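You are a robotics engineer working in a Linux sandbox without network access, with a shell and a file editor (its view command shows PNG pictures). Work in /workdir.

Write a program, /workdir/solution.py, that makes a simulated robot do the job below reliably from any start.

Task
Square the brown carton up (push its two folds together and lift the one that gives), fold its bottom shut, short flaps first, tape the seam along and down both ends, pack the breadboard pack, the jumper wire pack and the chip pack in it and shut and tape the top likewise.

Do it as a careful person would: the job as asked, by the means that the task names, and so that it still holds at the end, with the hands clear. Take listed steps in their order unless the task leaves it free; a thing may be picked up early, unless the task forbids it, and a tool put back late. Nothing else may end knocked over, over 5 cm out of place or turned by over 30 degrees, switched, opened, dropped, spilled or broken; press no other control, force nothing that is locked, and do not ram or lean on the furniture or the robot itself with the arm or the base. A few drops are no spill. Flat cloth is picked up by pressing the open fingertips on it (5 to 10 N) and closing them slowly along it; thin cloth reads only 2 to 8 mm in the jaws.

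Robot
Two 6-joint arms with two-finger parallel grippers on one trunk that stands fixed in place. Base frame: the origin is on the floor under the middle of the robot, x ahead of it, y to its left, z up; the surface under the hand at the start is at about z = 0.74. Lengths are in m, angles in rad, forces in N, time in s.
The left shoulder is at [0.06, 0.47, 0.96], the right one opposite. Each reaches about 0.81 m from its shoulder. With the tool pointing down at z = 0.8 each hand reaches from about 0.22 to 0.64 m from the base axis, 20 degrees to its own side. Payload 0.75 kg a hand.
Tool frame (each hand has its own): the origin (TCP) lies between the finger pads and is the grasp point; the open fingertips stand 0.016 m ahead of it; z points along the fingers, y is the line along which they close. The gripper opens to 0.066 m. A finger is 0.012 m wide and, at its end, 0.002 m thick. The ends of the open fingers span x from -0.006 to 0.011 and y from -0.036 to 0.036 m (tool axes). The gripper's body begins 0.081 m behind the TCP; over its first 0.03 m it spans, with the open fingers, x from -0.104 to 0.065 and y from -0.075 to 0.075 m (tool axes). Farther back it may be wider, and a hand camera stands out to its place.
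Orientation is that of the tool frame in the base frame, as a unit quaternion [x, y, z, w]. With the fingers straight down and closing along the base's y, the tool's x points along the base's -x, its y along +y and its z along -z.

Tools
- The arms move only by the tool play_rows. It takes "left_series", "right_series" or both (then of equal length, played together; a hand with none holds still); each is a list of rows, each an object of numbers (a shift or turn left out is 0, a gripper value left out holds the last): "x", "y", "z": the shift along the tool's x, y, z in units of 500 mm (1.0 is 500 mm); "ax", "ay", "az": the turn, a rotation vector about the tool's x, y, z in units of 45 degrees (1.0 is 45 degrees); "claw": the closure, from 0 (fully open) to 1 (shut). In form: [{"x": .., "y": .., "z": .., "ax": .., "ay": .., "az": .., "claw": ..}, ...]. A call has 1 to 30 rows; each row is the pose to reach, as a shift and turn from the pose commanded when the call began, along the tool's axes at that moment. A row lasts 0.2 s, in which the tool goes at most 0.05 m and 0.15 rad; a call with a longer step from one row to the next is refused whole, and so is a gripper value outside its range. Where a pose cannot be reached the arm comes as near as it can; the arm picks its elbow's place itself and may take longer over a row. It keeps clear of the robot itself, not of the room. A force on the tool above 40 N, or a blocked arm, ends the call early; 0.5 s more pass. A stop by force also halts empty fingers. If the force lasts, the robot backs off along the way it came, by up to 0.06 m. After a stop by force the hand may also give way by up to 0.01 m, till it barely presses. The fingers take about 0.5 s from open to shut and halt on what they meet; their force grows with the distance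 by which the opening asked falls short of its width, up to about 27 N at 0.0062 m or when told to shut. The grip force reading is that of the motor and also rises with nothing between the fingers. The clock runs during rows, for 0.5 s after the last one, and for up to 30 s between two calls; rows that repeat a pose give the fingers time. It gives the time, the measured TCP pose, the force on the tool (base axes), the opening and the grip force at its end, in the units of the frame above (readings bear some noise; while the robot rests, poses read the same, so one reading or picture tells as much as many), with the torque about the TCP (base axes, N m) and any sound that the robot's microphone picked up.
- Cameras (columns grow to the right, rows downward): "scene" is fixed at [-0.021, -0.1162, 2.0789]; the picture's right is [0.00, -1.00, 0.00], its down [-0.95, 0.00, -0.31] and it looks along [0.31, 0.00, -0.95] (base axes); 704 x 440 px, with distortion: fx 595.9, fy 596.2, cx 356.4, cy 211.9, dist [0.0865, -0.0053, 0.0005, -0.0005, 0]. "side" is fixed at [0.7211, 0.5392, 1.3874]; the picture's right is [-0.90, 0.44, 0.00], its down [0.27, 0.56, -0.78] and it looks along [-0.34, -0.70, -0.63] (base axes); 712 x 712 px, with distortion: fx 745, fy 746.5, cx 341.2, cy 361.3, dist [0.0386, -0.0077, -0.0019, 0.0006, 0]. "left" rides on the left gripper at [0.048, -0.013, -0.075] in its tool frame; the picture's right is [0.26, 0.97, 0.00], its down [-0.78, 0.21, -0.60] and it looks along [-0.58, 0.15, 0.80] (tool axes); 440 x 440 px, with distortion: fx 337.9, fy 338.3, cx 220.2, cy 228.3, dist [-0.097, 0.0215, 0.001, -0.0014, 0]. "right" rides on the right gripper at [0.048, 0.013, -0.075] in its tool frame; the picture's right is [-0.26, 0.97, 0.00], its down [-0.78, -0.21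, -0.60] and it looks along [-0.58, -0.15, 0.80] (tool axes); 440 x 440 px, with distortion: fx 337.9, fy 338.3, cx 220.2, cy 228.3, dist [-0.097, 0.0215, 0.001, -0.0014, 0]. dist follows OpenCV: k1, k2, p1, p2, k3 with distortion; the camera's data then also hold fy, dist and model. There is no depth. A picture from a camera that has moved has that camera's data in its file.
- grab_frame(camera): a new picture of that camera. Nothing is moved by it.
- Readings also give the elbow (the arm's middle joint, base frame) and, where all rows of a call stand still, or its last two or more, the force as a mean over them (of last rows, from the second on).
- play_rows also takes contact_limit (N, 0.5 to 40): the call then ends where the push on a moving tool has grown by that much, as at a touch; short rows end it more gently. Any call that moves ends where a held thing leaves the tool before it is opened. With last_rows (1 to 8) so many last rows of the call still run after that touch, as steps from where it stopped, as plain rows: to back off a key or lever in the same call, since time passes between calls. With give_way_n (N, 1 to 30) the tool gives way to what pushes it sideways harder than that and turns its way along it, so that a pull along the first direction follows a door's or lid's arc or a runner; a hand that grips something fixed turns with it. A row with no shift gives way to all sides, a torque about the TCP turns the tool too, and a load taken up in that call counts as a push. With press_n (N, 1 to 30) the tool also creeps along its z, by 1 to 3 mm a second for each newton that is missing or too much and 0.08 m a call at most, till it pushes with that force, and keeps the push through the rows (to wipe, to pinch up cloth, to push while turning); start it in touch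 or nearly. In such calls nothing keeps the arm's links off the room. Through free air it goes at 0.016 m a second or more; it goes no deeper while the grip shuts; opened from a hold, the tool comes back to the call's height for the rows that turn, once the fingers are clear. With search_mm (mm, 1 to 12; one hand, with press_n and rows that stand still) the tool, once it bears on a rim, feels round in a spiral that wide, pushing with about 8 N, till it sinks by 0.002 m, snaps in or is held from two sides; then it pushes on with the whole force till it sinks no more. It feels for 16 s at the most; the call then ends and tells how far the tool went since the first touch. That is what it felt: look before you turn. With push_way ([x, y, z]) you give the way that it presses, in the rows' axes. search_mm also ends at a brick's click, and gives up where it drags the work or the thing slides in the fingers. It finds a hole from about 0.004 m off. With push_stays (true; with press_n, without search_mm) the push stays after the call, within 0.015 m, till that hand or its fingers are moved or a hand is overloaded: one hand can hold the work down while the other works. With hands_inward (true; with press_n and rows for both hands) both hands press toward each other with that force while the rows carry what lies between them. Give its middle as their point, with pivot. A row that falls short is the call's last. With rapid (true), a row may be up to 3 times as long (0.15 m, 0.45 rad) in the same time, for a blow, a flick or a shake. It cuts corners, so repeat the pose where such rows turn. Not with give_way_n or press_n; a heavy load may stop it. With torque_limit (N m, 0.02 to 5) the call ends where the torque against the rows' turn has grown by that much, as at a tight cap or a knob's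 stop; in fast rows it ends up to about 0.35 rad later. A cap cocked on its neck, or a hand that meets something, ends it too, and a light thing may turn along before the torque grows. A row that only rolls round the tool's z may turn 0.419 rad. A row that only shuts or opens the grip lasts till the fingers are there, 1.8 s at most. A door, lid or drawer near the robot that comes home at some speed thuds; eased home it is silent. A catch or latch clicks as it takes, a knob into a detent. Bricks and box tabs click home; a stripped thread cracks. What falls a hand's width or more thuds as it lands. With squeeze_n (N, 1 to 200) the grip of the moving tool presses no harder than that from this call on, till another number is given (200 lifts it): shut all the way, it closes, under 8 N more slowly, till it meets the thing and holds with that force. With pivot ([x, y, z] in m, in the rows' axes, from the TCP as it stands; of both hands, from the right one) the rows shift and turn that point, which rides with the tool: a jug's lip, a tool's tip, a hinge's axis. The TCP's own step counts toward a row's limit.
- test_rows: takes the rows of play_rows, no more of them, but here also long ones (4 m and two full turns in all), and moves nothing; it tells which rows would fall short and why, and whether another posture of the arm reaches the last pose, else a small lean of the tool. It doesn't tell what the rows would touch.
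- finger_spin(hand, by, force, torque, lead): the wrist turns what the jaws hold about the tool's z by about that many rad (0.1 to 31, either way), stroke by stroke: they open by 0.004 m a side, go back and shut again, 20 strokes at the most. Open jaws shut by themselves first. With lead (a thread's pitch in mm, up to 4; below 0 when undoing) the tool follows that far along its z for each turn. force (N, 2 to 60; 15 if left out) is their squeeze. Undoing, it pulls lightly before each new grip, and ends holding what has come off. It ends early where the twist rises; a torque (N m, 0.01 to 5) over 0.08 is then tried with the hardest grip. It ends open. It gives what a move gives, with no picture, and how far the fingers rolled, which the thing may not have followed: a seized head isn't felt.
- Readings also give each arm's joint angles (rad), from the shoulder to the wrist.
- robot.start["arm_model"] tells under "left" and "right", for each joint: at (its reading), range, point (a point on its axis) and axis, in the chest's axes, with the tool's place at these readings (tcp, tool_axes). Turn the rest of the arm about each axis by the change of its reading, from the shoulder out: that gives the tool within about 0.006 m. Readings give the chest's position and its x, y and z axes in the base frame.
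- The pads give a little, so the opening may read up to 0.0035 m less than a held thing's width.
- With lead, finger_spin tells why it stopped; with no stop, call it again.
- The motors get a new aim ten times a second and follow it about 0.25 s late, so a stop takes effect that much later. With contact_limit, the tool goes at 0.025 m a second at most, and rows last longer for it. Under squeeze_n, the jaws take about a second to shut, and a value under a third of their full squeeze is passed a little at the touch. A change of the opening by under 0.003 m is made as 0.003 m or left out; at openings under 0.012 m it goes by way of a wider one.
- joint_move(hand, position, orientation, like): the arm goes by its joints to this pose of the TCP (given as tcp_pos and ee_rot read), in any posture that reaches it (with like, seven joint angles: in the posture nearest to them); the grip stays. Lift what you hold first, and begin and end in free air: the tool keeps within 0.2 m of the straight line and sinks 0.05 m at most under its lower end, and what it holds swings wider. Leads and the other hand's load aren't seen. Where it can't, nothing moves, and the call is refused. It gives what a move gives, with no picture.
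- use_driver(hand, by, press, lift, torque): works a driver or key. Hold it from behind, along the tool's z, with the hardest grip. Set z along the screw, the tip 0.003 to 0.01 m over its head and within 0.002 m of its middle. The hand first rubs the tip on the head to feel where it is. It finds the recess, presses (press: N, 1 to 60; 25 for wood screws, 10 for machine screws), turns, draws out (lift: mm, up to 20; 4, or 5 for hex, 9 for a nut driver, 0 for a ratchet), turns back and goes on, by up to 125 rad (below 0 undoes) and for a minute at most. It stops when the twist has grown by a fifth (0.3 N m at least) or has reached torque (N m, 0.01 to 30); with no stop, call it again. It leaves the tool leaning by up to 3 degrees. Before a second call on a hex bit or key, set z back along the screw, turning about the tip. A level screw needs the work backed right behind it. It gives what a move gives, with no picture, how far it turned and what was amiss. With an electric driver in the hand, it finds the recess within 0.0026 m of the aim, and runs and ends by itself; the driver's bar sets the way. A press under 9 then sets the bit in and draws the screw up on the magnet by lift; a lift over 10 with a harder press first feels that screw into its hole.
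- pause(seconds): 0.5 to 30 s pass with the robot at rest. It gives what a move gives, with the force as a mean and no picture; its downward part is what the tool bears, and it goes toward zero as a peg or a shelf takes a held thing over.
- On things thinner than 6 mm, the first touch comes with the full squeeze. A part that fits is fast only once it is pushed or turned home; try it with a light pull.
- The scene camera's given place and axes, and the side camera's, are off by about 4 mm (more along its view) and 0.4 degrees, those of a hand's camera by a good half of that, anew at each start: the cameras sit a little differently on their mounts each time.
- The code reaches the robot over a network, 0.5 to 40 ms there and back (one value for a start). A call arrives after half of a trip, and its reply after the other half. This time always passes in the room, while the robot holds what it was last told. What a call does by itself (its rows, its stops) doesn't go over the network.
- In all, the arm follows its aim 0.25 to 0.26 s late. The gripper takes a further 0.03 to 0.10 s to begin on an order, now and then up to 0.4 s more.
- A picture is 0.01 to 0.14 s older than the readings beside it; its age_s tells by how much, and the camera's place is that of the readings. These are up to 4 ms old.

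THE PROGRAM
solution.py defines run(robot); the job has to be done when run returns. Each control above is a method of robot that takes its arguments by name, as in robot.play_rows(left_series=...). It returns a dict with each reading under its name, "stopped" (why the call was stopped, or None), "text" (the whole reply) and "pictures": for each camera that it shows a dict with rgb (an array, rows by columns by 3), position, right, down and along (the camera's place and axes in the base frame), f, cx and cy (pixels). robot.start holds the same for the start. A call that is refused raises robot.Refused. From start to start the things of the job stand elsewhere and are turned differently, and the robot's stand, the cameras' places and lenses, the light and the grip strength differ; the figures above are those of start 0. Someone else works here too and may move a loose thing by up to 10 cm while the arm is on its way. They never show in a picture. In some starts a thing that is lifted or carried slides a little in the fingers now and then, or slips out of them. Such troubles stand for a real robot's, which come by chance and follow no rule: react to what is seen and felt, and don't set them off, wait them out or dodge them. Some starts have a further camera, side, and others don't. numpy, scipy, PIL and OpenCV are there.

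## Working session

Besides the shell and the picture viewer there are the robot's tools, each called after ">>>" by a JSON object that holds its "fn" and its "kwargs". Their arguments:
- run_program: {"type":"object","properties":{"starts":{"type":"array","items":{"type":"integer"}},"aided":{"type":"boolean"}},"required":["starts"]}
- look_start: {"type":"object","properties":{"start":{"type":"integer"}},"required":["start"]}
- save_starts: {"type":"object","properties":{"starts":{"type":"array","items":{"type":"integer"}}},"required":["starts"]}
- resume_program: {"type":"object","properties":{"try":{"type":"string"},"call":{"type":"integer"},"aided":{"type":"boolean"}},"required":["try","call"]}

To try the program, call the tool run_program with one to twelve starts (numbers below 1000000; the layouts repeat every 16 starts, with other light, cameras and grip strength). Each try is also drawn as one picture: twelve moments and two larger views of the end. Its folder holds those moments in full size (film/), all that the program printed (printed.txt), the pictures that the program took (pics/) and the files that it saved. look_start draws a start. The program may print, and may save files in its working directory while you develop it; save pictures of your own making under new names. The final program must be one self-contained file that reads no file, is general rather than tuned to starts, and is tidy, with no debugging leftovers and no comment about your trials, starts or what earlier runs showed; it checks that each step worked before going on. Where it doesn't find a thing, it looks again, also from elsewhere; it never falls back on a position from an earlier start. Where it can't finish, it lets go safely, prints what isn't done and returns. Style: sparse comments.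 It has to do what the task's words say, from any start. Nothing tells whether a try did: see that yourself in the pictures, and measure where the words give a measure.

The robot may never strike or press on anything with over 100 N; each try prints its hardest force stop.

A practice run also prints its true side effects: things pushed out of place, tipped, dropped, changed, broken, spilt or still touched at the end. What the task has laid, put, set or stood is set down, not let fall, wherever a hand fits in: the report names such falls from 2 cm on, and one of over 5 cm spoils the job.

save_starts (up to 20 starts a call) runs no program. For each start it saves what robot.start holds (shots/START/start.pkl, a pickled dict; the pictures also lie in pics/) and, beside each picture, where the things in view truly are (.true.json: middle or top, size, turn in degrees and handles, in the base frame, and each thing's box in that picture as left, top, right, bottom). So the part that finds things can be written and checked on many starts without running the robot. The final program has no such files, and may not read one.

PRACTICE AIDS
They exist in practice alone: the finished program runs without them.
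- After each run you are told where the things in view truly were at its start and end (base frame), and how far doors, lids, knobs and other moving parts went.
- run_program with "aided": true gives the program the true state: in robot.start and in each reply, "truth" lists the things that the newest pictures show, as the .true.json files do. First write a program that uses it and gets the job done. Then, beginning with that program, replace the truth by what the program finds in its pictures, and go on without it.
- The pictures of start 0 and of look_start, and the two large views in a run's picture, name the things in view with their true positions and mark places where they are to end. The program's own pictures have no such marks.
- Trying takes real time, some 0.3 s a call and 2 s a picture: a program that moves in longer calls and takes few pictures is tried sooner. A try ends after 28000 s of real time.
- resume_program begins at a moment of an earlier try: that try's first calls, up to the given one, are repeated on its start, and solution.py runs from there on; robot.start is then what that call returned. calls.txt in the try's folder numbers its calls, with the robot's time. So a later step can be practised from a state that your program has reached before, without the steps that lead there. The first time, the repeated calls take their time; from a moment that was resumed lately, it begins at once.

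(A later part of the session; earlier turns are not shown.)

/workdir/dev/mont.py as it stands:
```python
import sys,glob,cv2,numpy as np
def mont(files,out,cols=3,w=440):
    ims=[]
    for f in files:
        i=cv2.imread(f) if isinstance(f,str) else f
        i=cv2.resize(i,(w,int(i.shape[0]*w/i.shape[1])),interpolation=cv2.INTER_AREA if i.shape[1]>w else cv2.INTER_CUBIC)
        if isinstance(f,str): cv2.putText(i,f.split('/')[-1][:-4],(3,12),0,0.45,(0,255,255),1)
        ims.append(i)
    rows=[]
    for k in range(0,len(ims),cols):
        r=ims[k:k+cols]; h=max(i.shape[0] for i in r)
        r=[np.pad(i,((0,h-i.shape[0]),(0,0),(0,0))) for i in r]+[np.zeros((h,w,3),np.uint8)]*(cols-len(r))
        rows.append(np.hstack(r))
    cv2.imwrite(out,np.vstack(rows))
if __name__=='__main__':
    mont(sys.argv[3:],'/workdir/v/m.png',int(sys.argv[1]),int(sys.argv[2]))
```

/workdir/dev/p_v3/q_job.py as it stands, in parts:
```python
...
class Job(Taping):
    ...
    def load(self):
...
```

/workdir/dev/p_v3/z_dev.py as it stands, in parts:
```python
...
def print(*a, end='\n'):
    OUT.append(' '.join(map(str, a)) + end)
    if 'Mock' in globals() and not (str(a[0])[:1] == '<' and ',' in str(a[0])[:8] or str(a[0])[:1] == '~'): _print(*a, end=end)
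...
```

View /workdir/runs/107_start82/film.png

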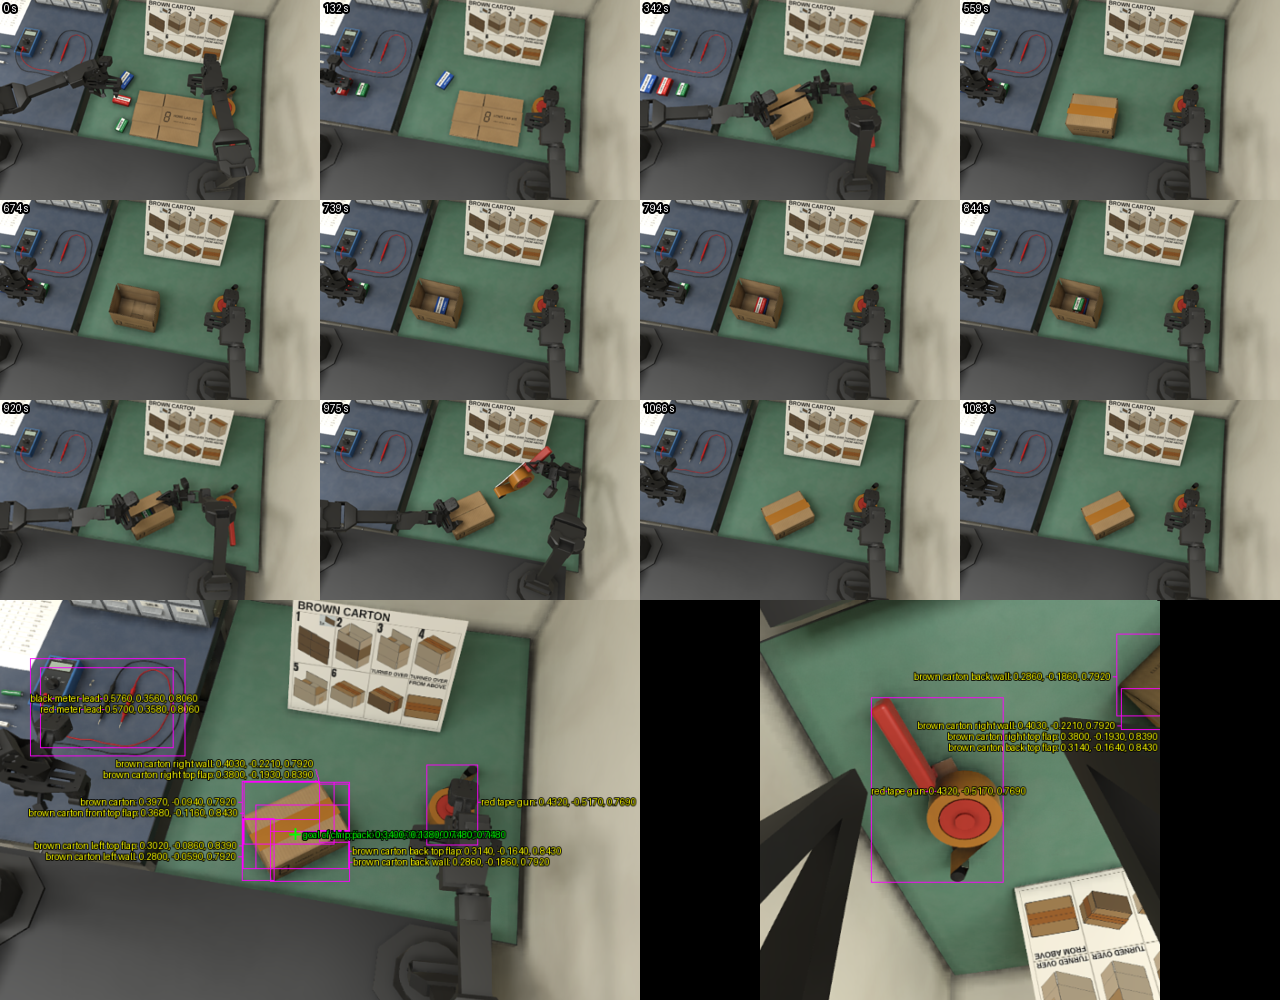

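```bash
cd /workdir && grep -n "joint_move" runs/107_start82/calls.txt | cut -d: -f2 | tr '\n' ';'; echo; ls runs/107_start82/pics | grep png | tr '\n' ' ' | cut -c1-2500; echo; cat runs/107_start82/pics/010_*.json | head -c 600; echo; cat p/e_packs.py
```

```text
1 1.9 s joint_move;2 3.3 s joint_move;44 87.6 s joint_move;45 88.3 s joint_move;366 546.9 s joint_move;367 549.1 s joint_move;389 581.9 s joint_move;390 584.0 s joint_move;412 616.3 s joint_move;413 618.5 s joint_move;550 792.6 s joint_move;551 793.5 s joint_move;
000_left.png 000_right.png 000_scene.png 000_side.png 003_scene.png 005_left.png 008_left.png 011_left.png 014_left.png 016_left.png 019_left.png 021_left.png 024_left.png 026_left.png 030_right.png 033_right.png 036_right.png 038_right.png 040_right.png 043_right.png 045_right.png 049_right.png 051_right.png 054_scene.png 058_scene.png 060_left.png 062_left.png 065_left.png 067_scene.png 068_scene.png 069_scene.png 071_left.png 084_left.png 087_left.png 104_left.png 107_left.png 120_left.png 123_scene.png 133_scene.png 135_scene.png 184_scene.png 186_left.png 187_right.png 189_scene.png 191_scene.png 212_scene.png 214_left.png 215_right.png 217_scene.png 219_scene.png 231_scene.png 233_left.png 234_right.png 236_scene.png 238_scene.png 277_right.png 279_scene.png 280_scene.png 282_right.png 285_right.png 288_scene.png 289_right.png 301_scene.png 351_scene.png 353_left.png 354_right.png 356_scene.png 357_scene.png 359_right.png 362_right.png 365_scene.png 379_scene.png 381_left.png 382_right.png 384_scene.png 386_scene.png 402_scene.png 404_left.png 405_right.png 407_scene.png 409_scene.png 425_scene.png 427_left.png 428_right.png 430_scene.png 432_scene.png 448_scene.png 450_left.png 451_right.png 453_scene.png 455_scene.png 483_scene.png 485_left.png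 486_right.png 488_scene.png 490_scene.png 504_scene.png 506_left.png 507_right.png 509_scene.png 511_left.png 522_scene.png 533_scene.png 535_left.png 536_right.png 538_scene.png 539_scene.png 541_left.png 551_scene.png 563_scene.png 565_left.png 566_right.png 568_scene.png 569_scene.png 571_left.png 587_scene.png 589_left.png 590_right.png 592_scene.png 593_scene.png 595_left.png 598_left.png 609_scene.png 621_scene.png 623_left.png 624_right.png 626_scene.png 627_scene.png 629_scene.png 641_scene.png 643_left.png 644_right.png 646_scene.png 648_scene.png 687_right.png 689_scene.png 690_scene.png 692_right.png 695_right.png 698_scene.png 699_right.png 710_scene.png 757_scene.png 759_left.png 760_right.png 762_scene.png 764_left.png 765_right.png 767_scene.png 768_scene.png 770_right.png 773_right.png 




# Handling the packs

def hand_points():
    """Points of the open hand, in tool axes: fingers, crossbar, housing, camera stalk and wrist."""
    boxes = [((0.002, s * (0.0345 + 0.15 * d), 0.016 - d), (0.017 + 0.6 * d, 0.003 + 0.3 * d, 0))
             for s in (1, -1) for d in np.arange(0, 0.07, 0.01)]
    boxes += [((0, 0, -0.093), (0.06, 0.15, 0.03)), ((-0.07, 0, -0.12), (0.076, 0.05, 0.043)),
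              ((0.048, 0, -0.08), (0.034, 0.045, 0.018)), ((0, 0, -0.16), (0.07, 0.07, 0.1))]
    return np.vstack([V(*middle) + np.array(list(product(np.linspace(-0.5, 0.5, 2 + 5 * (size[2] > 0)), repeat=3))) * size
                      for middle, size in boxes])


HAND_POINTS = hand_points()
CARRY_HEIGHT, HOVER, HANDY = 0.89, V(0.02, 0, -0.075), V(0.46, 0.12)


class Packing(Seeing):
    carried = None

    def reaches(self, h, points, R):
        a = self.arm[h]
        return all(a.margin(q) > 0.08 and q[2] > 0.58 and q[4] > 0.2 for q in (a.posture(p, R) for p in points))

    def drag(self, moves, force=6.0):
        """Press a fingertip on something and draw it along the table. moves: hand -> (from, to)."""

        def pose(h, p):
            home = SHOULDER[h] - p
            off_platform = Ry(np.clip(300 * (0.29 - p[0]), 0, 25))
            turn = off_platform @ Rz(math.degrees(math.atan2(-SIDE[h] * home[0], SIDE[h] * home[1])))
            for R in (turn @ leaning(h, tilt) for tilt in range(10, 47, 6)):
                if self.reaches(h, [p - R @ self.arm[h].tip + UP * z for z in (0, 0.07)], R):
                    break
            return p, R

        for h in moves:
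            self.arm[h].use(V(0.002, SIDE[h] * 0.0345, 0.016))
        self.swing({h: (start + UP * 0.07, pose(h, start)[1], 0) for h, (start, _) in moves.items()})
        self.steer({h: (start + UP * 0.006,) for h, (start, _) in moves.items()})
        for part in (0, 0.5, 1, 1):
            self.steer({h: pose(h, start + (end - start) * part) for h, (start, end) in moves.items()},
                       {h: -UP * force for h in moves}, step=0.012 if part else 0.004, by_force=False)
        for h in moves:
            self.arm[h].relax()
        self.go({h: [(self.arm[h].at + UP * 0.01,), (self.arm[h].at + UP * 0.07,)] for h in moves})
        self.rest(moves)

    def find_pack(self, name):
        pack = self.spot_pack(name, self.look("left"))
        if pack is None:
            self.go({"left": (V(*self.left.at[:2], max(self.left.at[2], 0.96)),)})
            self.rest()
            pack = self.search(name, partial(self.spot_pack, name), ["left"])
        return pack

    @staticmethod
    def grasp(pack, turn, lean, depth=1.0, ahead=0.0):
        """The TCP's pose with the jaws across the pack and the hand leaning along it."""
        low, W = max(pack.ground + 0.003, pack.ground + pack.size[2] - depth), Rz(pack.yaw + turn)
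        return V(*pack.middle[:2], low + 0.016 * cos(lean) + 0.009 * abs(sin(lean))) + W[:, 0] * ahead, W @ Ry(lean) @ DOWN

    def can_grasp(self, pack, way):
        p, R = self.grasp(pack, *way)
        x, y, z = (points := p + HAND_POINTS @ R.T).T
        floor = np.where(x < 0.195, PLATFORM + 0.01, np.where(y > 0.23, BENCH, pack.ground))
        return (self.reaches("left", [p, p - R[:, 2] * 0.08, V(*p[:2], CARRY_HEIGHT)], R) and (z > floor).all()
                and all(other.depth(points).max() < -0.003 for name, other in self.things.items() if name != pack.name))

    def pick(self, name, choose):
        """Take the pack in the way that choose(pack) gives. False if there is no such way."""
        L, pack, steady = self.left, self.things[name], False
        for _ in range(4):
            way = choose(pack)
            if way is None:
                return False
            p, R = self.grasp(pack, *way)
            L.use(np.zeros(3))
            self.swing({"left": (p + R @ HOVER, R, 0)}, hold=1)
            if steady:
                break
            before, pack = pack, self.find_pack(name)
            pack.yaw = before.yaw + wrapped(pack.yaw - before.yaw)
            self.things[name] = pack
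            steady = np.linalg.norm(pack.middle - before.middle) < 0.012 and abs(pack.yaw - before.yaw) < 10
            if steady and np.linalg.norm(L.at - p) < 0.09:
                break
            self.go({"left": (V(*L.at[:2], max(L.at[2], CARRY_HEIGHT)),)})
        else:
            raise Trouble(f"the {name} is not where it was seen")
        p, R = self.grasp(pack, *way)
        self.steer({"left": (p + UP * (pack.size[2] + 0.004), R)})
        self.settle(["left"], 0.001)
        self.steer({"left": (p,)}, step=0.01)
        if L.pos[2] > p[2] + 0.005 and L.push[2] < -8:
            raise Trouble(f"the fingers came down on the {name}")
        self.settle(["left"], 0.004, tries=1)
        self.go({"left": (None, None, 1)}, hold=4)
        if abs(L.width - pack.size[1]) > 0.005:
            raise Trouble(f"the fingers missed the {name}")
        self.carried = pack, way
        self.go({"left": (V(*p[:2], CARRY_HEIGHT),)}, 0.02)
        self.check_pack()
        return True

    def holds_pack(self):
        return self.carried is not None and self.left.width > 0.01

    def check_pack(self):
        if not self.holds_pack():
            raise Trouble(f"the {self.carried[0].name} has slipped out")

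    def put(self, p, R):
        """Set the held pack down with the TCP at about p, and let go."""
        self.steer({"left": (p + UP * 0.012, R)})
        self.steer({"left": (p + UP * 0.004,)}, step=0.006)
        self.feel(["left"], far=0.012, force=3.0)
        self.left.relax()
        self.go({"left": (None, None, max(0.0, 1 - (self.carried[0].size[1] + 0.012) / 0.066))}, hold=2)
        self.carried = None

    def bench_spots(self):
        free = np.zeros(GRID.shape[:2], bool)
        for y in (0.38, 0.47, 0.56):
            self.peer("left", self.vantages("left", V(0.38, y, BENCH))[0])
            free |= self.look("left").plan("bench", BENCH)
        free = ndimage.uniform_filter(free.astype(float), (65, 41)) > 0.97
        spots = []
        for x, y in sorted(GRID[free & (GRID[..., 1] > 0.39)].tolist(), key=lambda p: p[1] + 2 * abs(p[0] - 0.375)):
            spot = V(x, y, BENCH)
            if all(abs(x - other[0]) > 0.13 or abs(y - other[1]) > 0.085 for other in spots) and 0.3 < x < 0.5:
                spots.append(spot)
        if len(spots) < len(PACKS):
            raise Trouble("there is no room to set the packs aside")
        return spots

    def parking(self, pack, way):
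        """The hand's pose that sets the pack, held in this way, on its spot on the bench; None if there is none."""
        parked = Pack(pack.name, self.spots[pack.name] + UP * pack.size[2] / 2, 0, pack.size)
        return next((self.grasp(parked, turn, *way[1:]) for turn in (0, 180) if self.can_grasp(parked, (turn, *way[1:]))), None)

    def way_aside(self, pack):
        turns = sorted((0, 180), key=lambda turn: abs(wrapped(pack.yaw + turn + 20, 360)))
        return next(((turn, lean) for lean in (0, -12, 12, -24, 24, -36, 36) for turn in turns
                     if self.can_grasp(pack, (turn, lean)) and self.parking(pack, (turn, lean))), None)

    def lay_aside(self):
        pose = self.parking(*self.carried)
        if pose is None:
            raise Trouble("there is no room to set the pack down")
        p, R = pose
        self.swing({"left": (V(*p[:2], CARRY_HEIGHT), R)})
        self.check_pack()
        self.put(p, R)
        self.go({"left": [(V(*p[:2], CARRY_HEIGHT),), (p + R @ HOVER + UP * 0.025,)]}, hold=1)

    def set_aside(self, name):
        """Carry the pack to its spot on the bench or, if it can't be grasped, draw it to a better place."""
        if self.pick(name, self.way_aside):
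            return self.lay_aside()
        pack = self.things[name]
        top = pack.middle + UP * pack.size[2] / 2
        goal = HANDY if pack.ground < BENCH - 0.01 else self.spots[name][:2]
        self.drag({"left": (top, top + np.r_[capped(goal - top[:2], 0.1), 0])})

    def stow(self, name, floor, box):
        """Lay the pack in the middle of the carton, where the short flaps pass it when they fold."""
        L = self.left
        lean, depth = (-22, 0.013) if floor < TABLE + 0.015 else (-17, 0.016)

        def choose(pack):
            way = (wrapped(pack.yaw) - pack.yaw, lean, depth, pack.size[0] / 4)
            return way if pack.ground > BENCH - 0.01 and self.can_grasp(pack, way) else None

        if not self.pick(name, choose):
            self.set_aside(name)
            self.things[name] = self.find_pack(name)
            return self.rest()
        pack, way = self.carried
        p, R = self.grasp(Pack(name, V(*box.at(0, 0.009, 0)[:2], floor + pack.size[2] / 2), box.yaw, pack.size), 0, *way[1:])
        self.go({"left": (V(*L.at[:2], 0.96),)})
        self.swing({"left": (V(*p[:2], 0.96), R)})
        self.check_pack()
        self.unmoved(box)
        self.steer({"left": (V(*p[:2], 0.945),)})
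        self.steer({"left": (V(*p[:2], 0.87),)})
        self.put(p, R)
        self.go({"left": (V(*p[:2], 0.96),)}, 0.02)
        self.rest()

    def packed(self, name, box):
        within = (np.abs((GRID - box.c[:2]) @ box.W[:2, :2]) < (SHORT / 2, LONG / 2)).all(-1)
        shows = lambda camera: (self.look(camera).plan(PACKS[name][0], box.c[2] - HIGH / 2) & within).sum() > 50
        seen = shows("scene")
        for q in self.vantages("left", box.c)[:not seen]:
            self.peer("left", q)
            seen = shows("left")
            self.rest()
        return seencat: 'runs/107_start82/pics/010_*.json': No such file or directory
```

```bash
cd /workdir && cat p/m_job.py; sed -n 355,440p runs/107_start82/calls.txt | tr '\n' ';'; cd runs/107_start82/pics; python3 ../../../dev/mont.py 3 480 351_scene.png 379_scene.png 402_scene.png 425_scene.png 448_scene.png 483_scene.png
```

```text
# Squaring the carton up and turning it

ENDS = LONG / 2 + BOARD
FLAT_AT = V(0.34, -0.045, TABLE)
TURN_AT, LOAD_AT = V(0.37, -0.08), V(0.34, 0.01, 0)
FOLD_AT, NEAR_AT = V(0.355, -0.1, 35), V(0.38, -0.11, 30)
RIM = {"bottom": 0.912, "top": 0.8425}
FOLDS = ((0, 0, 0, 0), (0, 70, 0, 70), (90, 90, 90, 90), (35, 80, 35, 80), (35, 75, 0, 75), (0, 0, 0, 70), (0, 70, 0, 0))


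class Tube:
    """The carton lying on its front wall, whose middle is c."""
    end, flaps = "side", ()

    def __init__(self, x, y, yaw, shear=2.2):
        self.c, self.yaw, self.shear, self.W = V(x, y, TABLE), yaw, shear, Rz(yaw)

    def model(self):
        return lying(*self.c[:2], self.yaw, self.shear)


class Box:
    """The standing carton: the middle c of its upper rim, u along the seam and v across it.
    Flap angles go far, right, near, left."""

    def __init__(self, end, x, y, yaw, shear=90, *flaps):
        self.end, self.c, self.yaw, self.shear, self.flaps = end, V(x, y, RIM[end]), yaw, shear, flaps or (0,) * 4
        self.W = Rz(yaw)
        self.v, self.u = self.W[:, 0], self.W[:, 1]

    def at(self, u, v, z):
        return self.c + self.W @ V(v, u, z)

    def holds(self, points, room=0.0):
        """Which points lie within its walls and under its rim."""
        v, u, z = ((points - self.c) @ self.W).T
        return (np.abs(v) < SHORT / 2 + room) & (np.abs(u) < LONG / 2 + room) & (z < room)

    def toward(self, other, part):
        x, y, _ = self.c + (other.c - self.c) * part
        return Box(self.end, x, y, self.yaw + (other.yaw - self.yaw) * part)

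    def model(self):
        lower = (90 * (self.end == "top"),) * 4
        return {"card": carton(self.c - UP * HIGH / 2, self.W @ Ry(-90), self.shear, lower, self.flaps)}

    def tape_in(self, views):
        """Which pieces of the strip show: eight along the seam, then three down each end."""

        def shows(view, spots, out):
            places = spots + self.v * np.add.outer((0, -0.045, 0.045), np.linspace(-0.006, 0.006, 5))[..., None, None]
            tint = ndimage.map_coordinates(view.tint[..., 1], view.pixels(places.reshape(-1, 3)).T[::-1], order=1)
            middle, *beside = tint.reshape(3, 5, -1).mean(1)
            return unit(view.p - spots[0]) @ out > 0.3 and middle.max() < min(-0.75, np.min(beside) - 0.2, 0.85 * middle.min())

        depths = [0.011], [0.028], np.arange(0.032, 0.047, 0.002)
        pieces = [([self.at(u, 0, 0.002)], UP) for u in np.linspace(-0.09, 0.09, 8)]
        pieces += [([self.at(side * ENDS, 0, -z) for z in piece], side * self.u) for side in (-1, 1) for piece in depths]
        return np.array([any(shows(view, *piece) for view in views) for piece in pieces])


class Turning(Packing):
    def examine(self, middle, yaw, ends, hands=HANDS):
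        """The carton as it is. ends: which of its side, bottom and top may be up."""
        W = Rz(yaw)
        views = self.around(V(*middle, 0.88), W[:, 1], hands)
        seen = sightings(views, {"card": block(V(*middle, 0.84), W, 0.2)[None]}, 0.1)
        errors = lambda carton: misfit(views, seen, carton.model())
        fits = []
        for x, y in V(*middle) + np.outer((0, -0.025, 0.02), (1, 0)):
            guesses = [(partial(Box, end), V(x, y, yaw, 88, *flaps), V(0.02, 0.02, 8, 5, 12, 12, 12, 12))
                       for end in ends if end != "side" for flaps in FOLDS]
            guesses += [(Tube, V(*V(x, y) + W[:2, 1] * cos(shear) * SHORT / 2, yaw, shear), V(0.02, 0.02, 8, 15))
                        for shear in (2, 30, 60, 84) if "side" in ends]
            fits += [kind(*solve(lambda x: errors(kind(*x)), start, doubt, (25, 12, 6, 3, 2, 1, 1)))
                     for kind, start, doubt in guesses]
            if max((np.abs(errors(fit)) < 3).mean() for fit in fits) > 0.85:
                break
        if "top" in ends and "bottom" in ends:
            # Shut and upside down, it has the same outline as upright and open; the tape tells them apart.
            taped = [fit for fit in fits if fit.end == "bottom" and fit.tape_in(views).mean() > 0.5]
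            fits = taped or [fit for fit in fits if fit.end == "top"]
        card, other = ([(k, "card", view.ideal(np.argwhere((view.mask("card") | view.mask("roll")) == wanted)[::97, ::-1]))
                        for k, view in enumerate(views)] for wanted in (True, False))

        def cost(fit):
            """Where the views don't tell, the flaps count as folded."""
            left_out, taken_in = misfit(views, card, fit.model()) > 3, misfit(views, other, fit.model()) < -3
            return np.minimum(np.abs(errors(fit)), 6).sum() + 6 * left_out.sum() + 3 * taken_in.sum() - 0.3 * sum(fit.flaps)

        carton = min(fits, key=cost)
        if (np.abs(errors(carton)) < 3).sum() < 50 + 0.55 * len(errors(carton)):
            raise Trouble("the carton does not stand as it should")
        if carton.end != "side":
            carton.tape = carton.tape_in(views)
            if carton.tape[:8].all() and not carton.tape.all():
                carton.tape |= carton.tape_in(self.around(carton.at(0, 0, -0.03), carton.u, hands, ENDS))
        return carton

    def find_carton(self, ends):
        return self.examine(*self.search("carton", self.spot_card), ends)

    def place_flat(self):
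        """Draw the flat carton to where both hands can work on it."""
        for _ in range(5):
            flat = Tube(*self.search("flat carton", self.spot_flat))
            if np.abs(flat.c - FLAT_AT).max() < 0.012 and abs(flat.yaw) < 3:
                return flat
            grips = {"left": V(0, 0.06, 0.0085), "right": V(0, -0.16, 0.012)}
            far = {h: np.linalg.norm(flat.c + flat.W @ grip - SHOULDER[h]) for h, grip in grips.items()}
            if max(far.values()) > 0.725:
                grips = {min(far, key=far.get): V(0, -0.07, 0.012)}
            self.drag({h: (flat.c + flat.W @ grip, FLAT_AT + grip) for h, grip in grips.items()})
        raise Trouble("the flat carton does not slide")

    def pinch_folds(self, flat):
        L, R, O, W = self.left, self.right, flat.c, flat.W
        ey = W[:, 1]
        L.use(V(0, -0.002, 0.012))
        R.use(V(0, -0.033, 0.012))
        self.swing({"left": (O + 0.118 * ey + 0.07 * UP, W @ leaning("left", 34), 1),
                    "right": (O - 0.258 * ey + 0.07 * UP, W @ leaning("right", 33), 0)})
        self.unmoved(flat)
        self.steer({h: (a.at - 0.053 * UP,) for h, a in self.arm.items()})
        self.steer({h: () for h in HANDS})
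        floor = self.feel(HANDS)
        if any(place is None for place in floor.values()):
            raise Trouble("the fingertips did not find the table")
        self.floor = {h: floor[h][2] for h in HANDS}
        for h, rise in (("left", 0.0025), ("right", 0.008)):
            a = self.arm[h]
            a.at = V(*a.at[:2], floor[h][2] + rise)
        self.go({h: () for h in HANDS})
        for _ in range(2):
            self.steer({h: () for h in HANDS})
        for _ in range(5):
            self.steer({"left": (L.at - ey * 0.0038,), "right": (R.at + ey * 0.0034,)})
        for _ in range(15):
            if R.push @ ey > 7:
                break
            force = ey * max(R.push @ ey + 2.5, 1)
            self.steer({"left": (), "right": (R.at + ey * 0.001,)}, {"right": force}, {"left": -force})

    def pop(self, W):
        """Push the folds together and lift the right one till the carton gives."""
        L, R = self.left, self.right
        ey = W[:, 1]
        span, force = np.linalg.norm(R.pos - L.pos), 12.5
        L.at = V(*L.pos[:2], L.at[2])
        for _ in range(25):
            way = unit(L.at - R.pos)
            high = R.at[2] > self.floor["right"] + 0.069
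            force += high
            rise = 0.007 * np.cross(W[:, 0], way) * (R.push @ way > 9 and not high)
            self.steer({"left": (), "right": (R.at + rise,)}, {"right": way * force}, {"left": -ey * max(R.push @ ey, 0)})
            if span - np.linalg.norm(R.pos - L.pos) > 0.008 or force > 19:
                break
        R.relax()

    def square(self):
        flat = self.place_flat()
        L, R, W = self.left, self.right, flat.W
        ey = W[:, 1]
        self.pinch_folds(flat)
        hinge = V(*R.pos[:2], self.floor["right"] + 0.005) + ey * SHORT
        arc = lambda angle: hinge + SHORT * (UP * sin(angle) - ey * cos(angle))
        self.pop(W)
        for angle in (40, 50, 60, 70, 80, 88, 94):
            self.steer({"left": (), "right": (arc(angle), W @ leaning("right", min(33, 60 - 0.55 * angle)))},
                       brace={"right": unit(L.at - arc(angle)) * 5, "left": -ey * 4}, step=0.008)
        down = {"right": -UP * 12}
        R.rebase()
        self.steer({"right": (None, W @ leaning("right", -1))}, down, step=0.008, by_force=False)
        R.use(V(0, 0.033, 0.014))
        self.steer({"right": (None, W @ leaning("right", -9))}, down, step=0.008, by_force=False)
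        L.relax()
        self.go({"left": (L.at + ey * 0.02 + UP * 0.01,)}, 0.01)
        self.go({"left": [(L.at + ey * 0.05 + UP * 0.05,), (L.at + ey * 0.12 + UP * 0.2,)]})
        top = R.at
        hinge = hinge + top - arc(94)
        for angle in (104, 114, 124, 133):
            self.steer({"right": (arc(angle),)}, {"right": -UP * min(12, 40 - angle / 4)}, step=0.008, by_force=False)
        R.relax()
        self.go({"right": [(arc(angle) + UP * (133 - angle) / 2500,) for angle in range(123, 82, -10)]}, 0.012)
        self.go({"right": (R.at + UP * 0.08,)})
        self.rest()

    def clasp_pose(self, h, W, roll, tilt):
        inward = -SIDE[h] * Y
        z = inward * cos(tilt) - UP * sin(tilt)
        return W @ Ry(roll) @ frame(z, np.cross(z, -(UP * cos(tilt) + inward * sin(tilt))))

    def clasp(self, carton, c, roll, tilt):
        """Take the carton between the fingertips of both hands, by its end walls."""
        W, u = carton.W, carton.W[:, 1]
        for a in self.arm.values():
            a.use(V(0, 0, 0.014))
        self.swing({h: (c + SIDE[h] * u * (ENDS + 0.06) + UP * 0.12, self.clasp_pose(h, W, roll, tilt), 0.25) for h in HANDS})
        self.unmoved(carton)
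        self.steer({h: (c + SIDE[h] * u * (ENDS + 0.03),) for h in HANDS}, step=0.03)
        self.steer({h: (c + SIDE[h] * u * (ENDS + 0.012),) for h in HANDS})
        self.steer({h: (c + SIDE[h] * u * ENDS,) for h in HANDS}, step=0.006)
        for force in (3, 5, 7):
            self.carry([(c, W, roll, tilt)], 0.006, force)

    def carry(self, way, step=0.02, force=7.0):
        """way: the poses of the point between the hands. The hands are aimed at the walls where they are."""
        L, R = self.left, self.right
        u, onward = unit(L.at - R.at), way[-1][1][:, 1]
        wide = (L.pos - R.pos) @ u / 2 - ENDS
        if wide < -0.006:
            raise Trouble("the carton is not between the hands")
        shift = np.clip((L.lead + R.lead + 0.7 * (L.at - L.pos + R.at - R.pos)) @ u / 2, -0.015, 0.015)
        for h, a in self.arm.items():
            a.lead, a.yields = a.lead - u * (a.lead @ u), False
            a.at, keep = a.at + u * ((a.pos - a.at) @ u), a.at
            a.trim()
            a.at, a.press = keep, -SIDE[h] * onward * force
            a.lead = rv(np.cross(u, onward)) @ (a.lead + u * (shift + SIDE[h] * wide))
        self.go({h: [(c + SIDE[h] * W[:, 1] * ENDS, self.clasp_pose(h, W, roll, tilt)) for c, W, roll, tilt in way]
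                 for h in HANDS}, step)

    def unclasp(self):
        u = unit(self.left.at - self.right.at)
        for a in self.arm.values():
            a.relax()
        self.go({h: (a.at + SIDE[h] * u * 0.012,) for h, a in self.arm.items()}, 0.004)
        self.go({h: [(a.at + SIDE[h] * u * 0.025,),
                     (a.at + SIDE[h] * u * 0.03 + UP * 0.12, rv(np.cross(UP, u) * -0.4 * SIDE[h]) @ a.R)]
                 for h, a in self.arm.items()})
        self.rest()

    def stand(self, tube):
        """Take up the lying tube and stand it on its top flaps."""
        W, level, aside = tube.W, np.eye(3), 0.028
        grip = tube.c + W @ V(-aside, -(SHORT / 2 + aside) / tan(tube.shear), BOARD + SHORT / 2 + aside)
        high, down = V(*TURN_AT, 0.935), V(*TURN_AT, RIM["bottom"] - HIGH / 2 + aside)
        self.clasp(tube, grip, 90, 0)
        self.carry([(grip + UP * 0.03, W, 90, 0)])
        self.carry([(high, level, 90, 0)])
        for roll in range(105, 181, 15):
            self.carry([(high, level, roll, (90 - roll) / 7.5)], 0.012)
        self.carry([(down + UP * 0.01, level, 180, -12)], 0.01)
        self.carry([(down - UP * 0.002, level, 180, -12)], 0.005)
        self.unclasp()

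    def slide(self, box, goal):
        """Shift and turn the standing carton on the table."""
        self.clasp(box, box.at(0, 0, -0.035), 0, 58)
        for step in (box.toward(goal, part) for part in (0.25, 0.5, 0.75, 1)):
            self.carry([(step.at(0, 0, -0.034), step.W, 0, 58)], 0.012)
        self.unclasp()

    def flip(self, box):
        """Turn the carton over onto its taped bottom."""
        level, below = np.eye(3), 0.034
        grip, high = box.at(0, 0, -below), V(*TURN_AT, 0.915)
        down = V(*TURN_AT, RIM["top"] - HIGH + below)
        self.clasp(box, grip, 195, -15)
        self.carry([(grip + UP * 0.02, box.W, 195, -15)])
        self.carry([(high, level, 195, -15)])
        for roll in range(180, 14, -15):
            self.carry([(high, level, roll, (105 - roll) / 6)], 0.012)
        self.carry([(V(*TURN_AT, 0.84), level, 15, 20)], 0.012)
        self.carry([(down + UP * 0.01, level, 15, 30)], 0.01)
        self.carry([(down - UP * 0.002, level, 15, 32)], 0.005)
        self.unclasp()
355 532.5 s play_rows;356 533.8 s play_rows;357 535.1 s play_rows;358 536.2 s play_rows;359 537.3 s play_rows;360 538.4 s play_rows;361 539.7 s play_rows;362 541.0 s play_rows;363 542.1 s play_rows;364 543.2 s play_rows;365 544.3 s play_rows;366 546.9 s joint_move;367 549.1 s joint_move;368 550.0 s play_rows;369 550.0 s grab_frame;370 554.6 s play_rows;371 554.6 s grab_frame;372 554.6 s grab_frame;373 558.8 s play_rows;374 558.8 s grab_frame;375 564.5 s play_rows;376 564.5 s grab_frame;377 566.0 s play_rows;378 567.0 s play_rows;379 568.3 s play_rows;380 569.6 s play_rows;381 570.7 s play_rows;382 571.8 s play_rows;383 572.9 s play_rows;384 574.2 s play_rows;385 575.5 s play_rows;386 576.8 s play_rows;387 578.1 s play_rows;388 579.2 s play_rows;389 581.9 s joint_move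;390 584.0 s joint_move;391 584.9 s play_rows;392 584.9 s grab_frame;393 589.4 s play_rows;394 589.4 s grab_frame;395 589.5 s grab_frame;396 593.6 s play_rows;397 593.6 s grab_frame;398 599.3 s play_rows;399 599.3 s grab_frame;400 600.8 s play_rows;401 601.8 s play_rows;402 603.1 s play_rows;403 604.4 s play_rows;404 605.5 s play_rows;405 606.6 s play_rows;406 607.7 s play_rows;407 609.0 s play_rows;408 610.3 s play_rows;409 611.4 s play_rows;410 612.5 s play_rows;411 613.7 s play_rows;412 616.3 s joint_move;413 618.5 s joint_move;414 619.3 s play_rows;415 619.3 s grab_frame;416 623.9 s play_rows;417 623.9 s grab_frame;418 623.9 s grab_frame;419 628.1 s play_rows;420 628.1 s grab_frame;421 633.7 s play_rows;422 633.7 s grab_frame;423 635.3 s play_rows;424 636.1 s play_rows;425 637.1 s play_rows;426 637.8 s play_rows;427 638.5 s play_rows;428 639.2 s play_rows;429 640.1 s play_rows;430 641.5 s play_rows;431 642.8 s play_rows;432 644.1 s play_rows;433 645.4 s play_rows;434 646.7 s play_rows;435 648.0 s play_rows;436 649.4 s play_rows;437 650.7 s play_rows;438 652.0 s play_rows;439 653.5 s play_rows;440 654.8 s play_rows;
```

```bash
cd /workdir/runs/107_start82 && python3 - <<'EOF'
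import json,glob
for f in sorted(glob.glob('pics/3[5-9]*.json')+glob.glob('pics/4[0-6]*.json')):
    d=json.load(open(f)); print(f, {k:(v if not isinstance(v,dict) else '..') for k,v in d.items() if k in('time_s','time','call')}, list(d.keys())[:12])
EOF
ls pics/*.json | head -3; python3 ../../dev/mont.py 2 704 pics/365_scene.png pics/386_scene.png pics/409_scene.png pics/432_scene.png
```

```text
pics/351_scene.json {} ['position', 'right', 'down', 'along', 'f', 'cx', 'cy', 'fy', 'dist', 'model', 'age_s']
pics/353_left.json {} ['position', 'right', 'down', 'along', 'f', 'cx', 'cy', 'fy', 'dist', 'model', 'age_s']
pics/354_right.json {} ['position', 'right', 'down', 'along', 'f', 'cx', 'cy', 'fy', 'dist', 'model', 'age_s']
pics/356_scene.json {} ['position', 'right', 'down', 'along', 'f', 'cx', 'cy', 'fy', 'dist', 'model', 'age_s']
pics/357_scene.json {} ['position', 'right', 'down', 'along', 'f', 'cx', 'cy', 'fy', 'dist', 'model', 'age_s']
pics/359_right.json {} ['position', 'right', 'down', 'along', 'f', 'cx', 'cy', 'fy', 'dist', 'model', 'age_s']
pics/362_right.json {} ['position', 'right', 'down', 'along', 'f', 'cx', 'cy', 'fy', 'dist', 'model', 'age_s']
pics/365_scene.json {} ['position', 'right', 'down', 'along', 'f', 'cx', 'cy', 'fy', 'dist', 'model', 'age_s']
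pics/379_scene.json {} ['position', 'right', 'down', 'along', 'f', 'cx', 'cy', 'fy', 'dist', 'model', 'age_s']
pics/381_left.json {} ['position', 'right', 'down', 'along', 'f', 'cx', 'cy', 'fy', 'dist', 'model', 'age_s']
pics/382_right.json {} ['position', 'right', 'down', 'along', 'f', 'cx', 'cy', 'fy', 'dist', 'model', 'age_s']
pics/384_scene.json {} ['position', 'right', 'down', 'along', 'f', 'cx', 'cy', 'fy', 'dist', 'model', 'age_s']
pics/386_scene.json {} ['position', 'right', 'down', 'along', 'f', 'cx', 'cy', 'fy', 'dist', 'model', 'age_s']
pics/402_scene.json {} ['position', 'right', 'down', 'along', 'f', 'cx', 'cy', 'fy', 'dist', 'model', 'age_s']
pics/404_left.json {} ['position', 'right', 'down', 'along', 'f', 'cx', 'cy', 'fy', 'dist', 'model', 'age_s']
pics/405_right.json {} ['position', 'right', 'down', 'along', 'f', 'cx', 'cy', 'fy', 'dist', 'model', 'age_s']
pics/407_scene.json {} ['position', 'right', 'down', 'along', 'f', 'cx', 'cy', 'fy', 'dist', 'model', 'age_s']
pics/409_scene.json {} ['position', 'right', 'down', 'along', 'f', 'cx', 'cy', 'fy', 'dist', 'model', 'age_s']
pics/425_scene.json {} ['position', 'right', 'down', 'along', 'f', 'cx', 'cy', 'fy', 'dist', 'model', 'age_s']
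pics/427_left.json {} ['position', 'right', 'down', 'along', 'f', 'cx', 'cy', 'fy', 'dist', 'model', 'age_s']
pics/428_right.json {} ['position', 'right', 'down', 'along', 'f', 'cx', 'cy', 'fy', 'dist', 'model', 'age_s']
pics/430_scene.json {} ['position', 'right', 'down', 'along', 'f', 'cx', 'cy', 'fy', 'dist', 'model', 'age_s']
pics/432_scene.json {} ['position', 'right', 'down', 'along', 'f', 'cx', 'cy', 'fy', 'dist', 'model', 'age_s']
pics/448_scene.json {} ['position', 'right', 'down', 'along', 'f', 'cx', 'cy', 'fy', 'dist', 'model', 'age_s']
pics/450_left.json {} ['position', 'right', 'down', 'along', 'f', 'cx', 'cy', 'fy', 'dist', 'model', 'age_s']
pics/451_right.json {} ['position', 'right', 'down', 'along', 'f', 'cx', 'cy', 'fy', 'dist', 'model', 'age_s']
pics/453_scene.json {} ['position', 'right', 'down', 'along', 'f', 'cx', 'cy', 'fy', 'dist', 'model', 'age_s']
pics/455_scene.json {} ['position', 'right', 'down', 'along', 'f', 'cx', 'cy', 'fy', 'dist', 'model', 'age_s']
pics/000_left.json
pics/000_right.json
pics/000_scene.json
```

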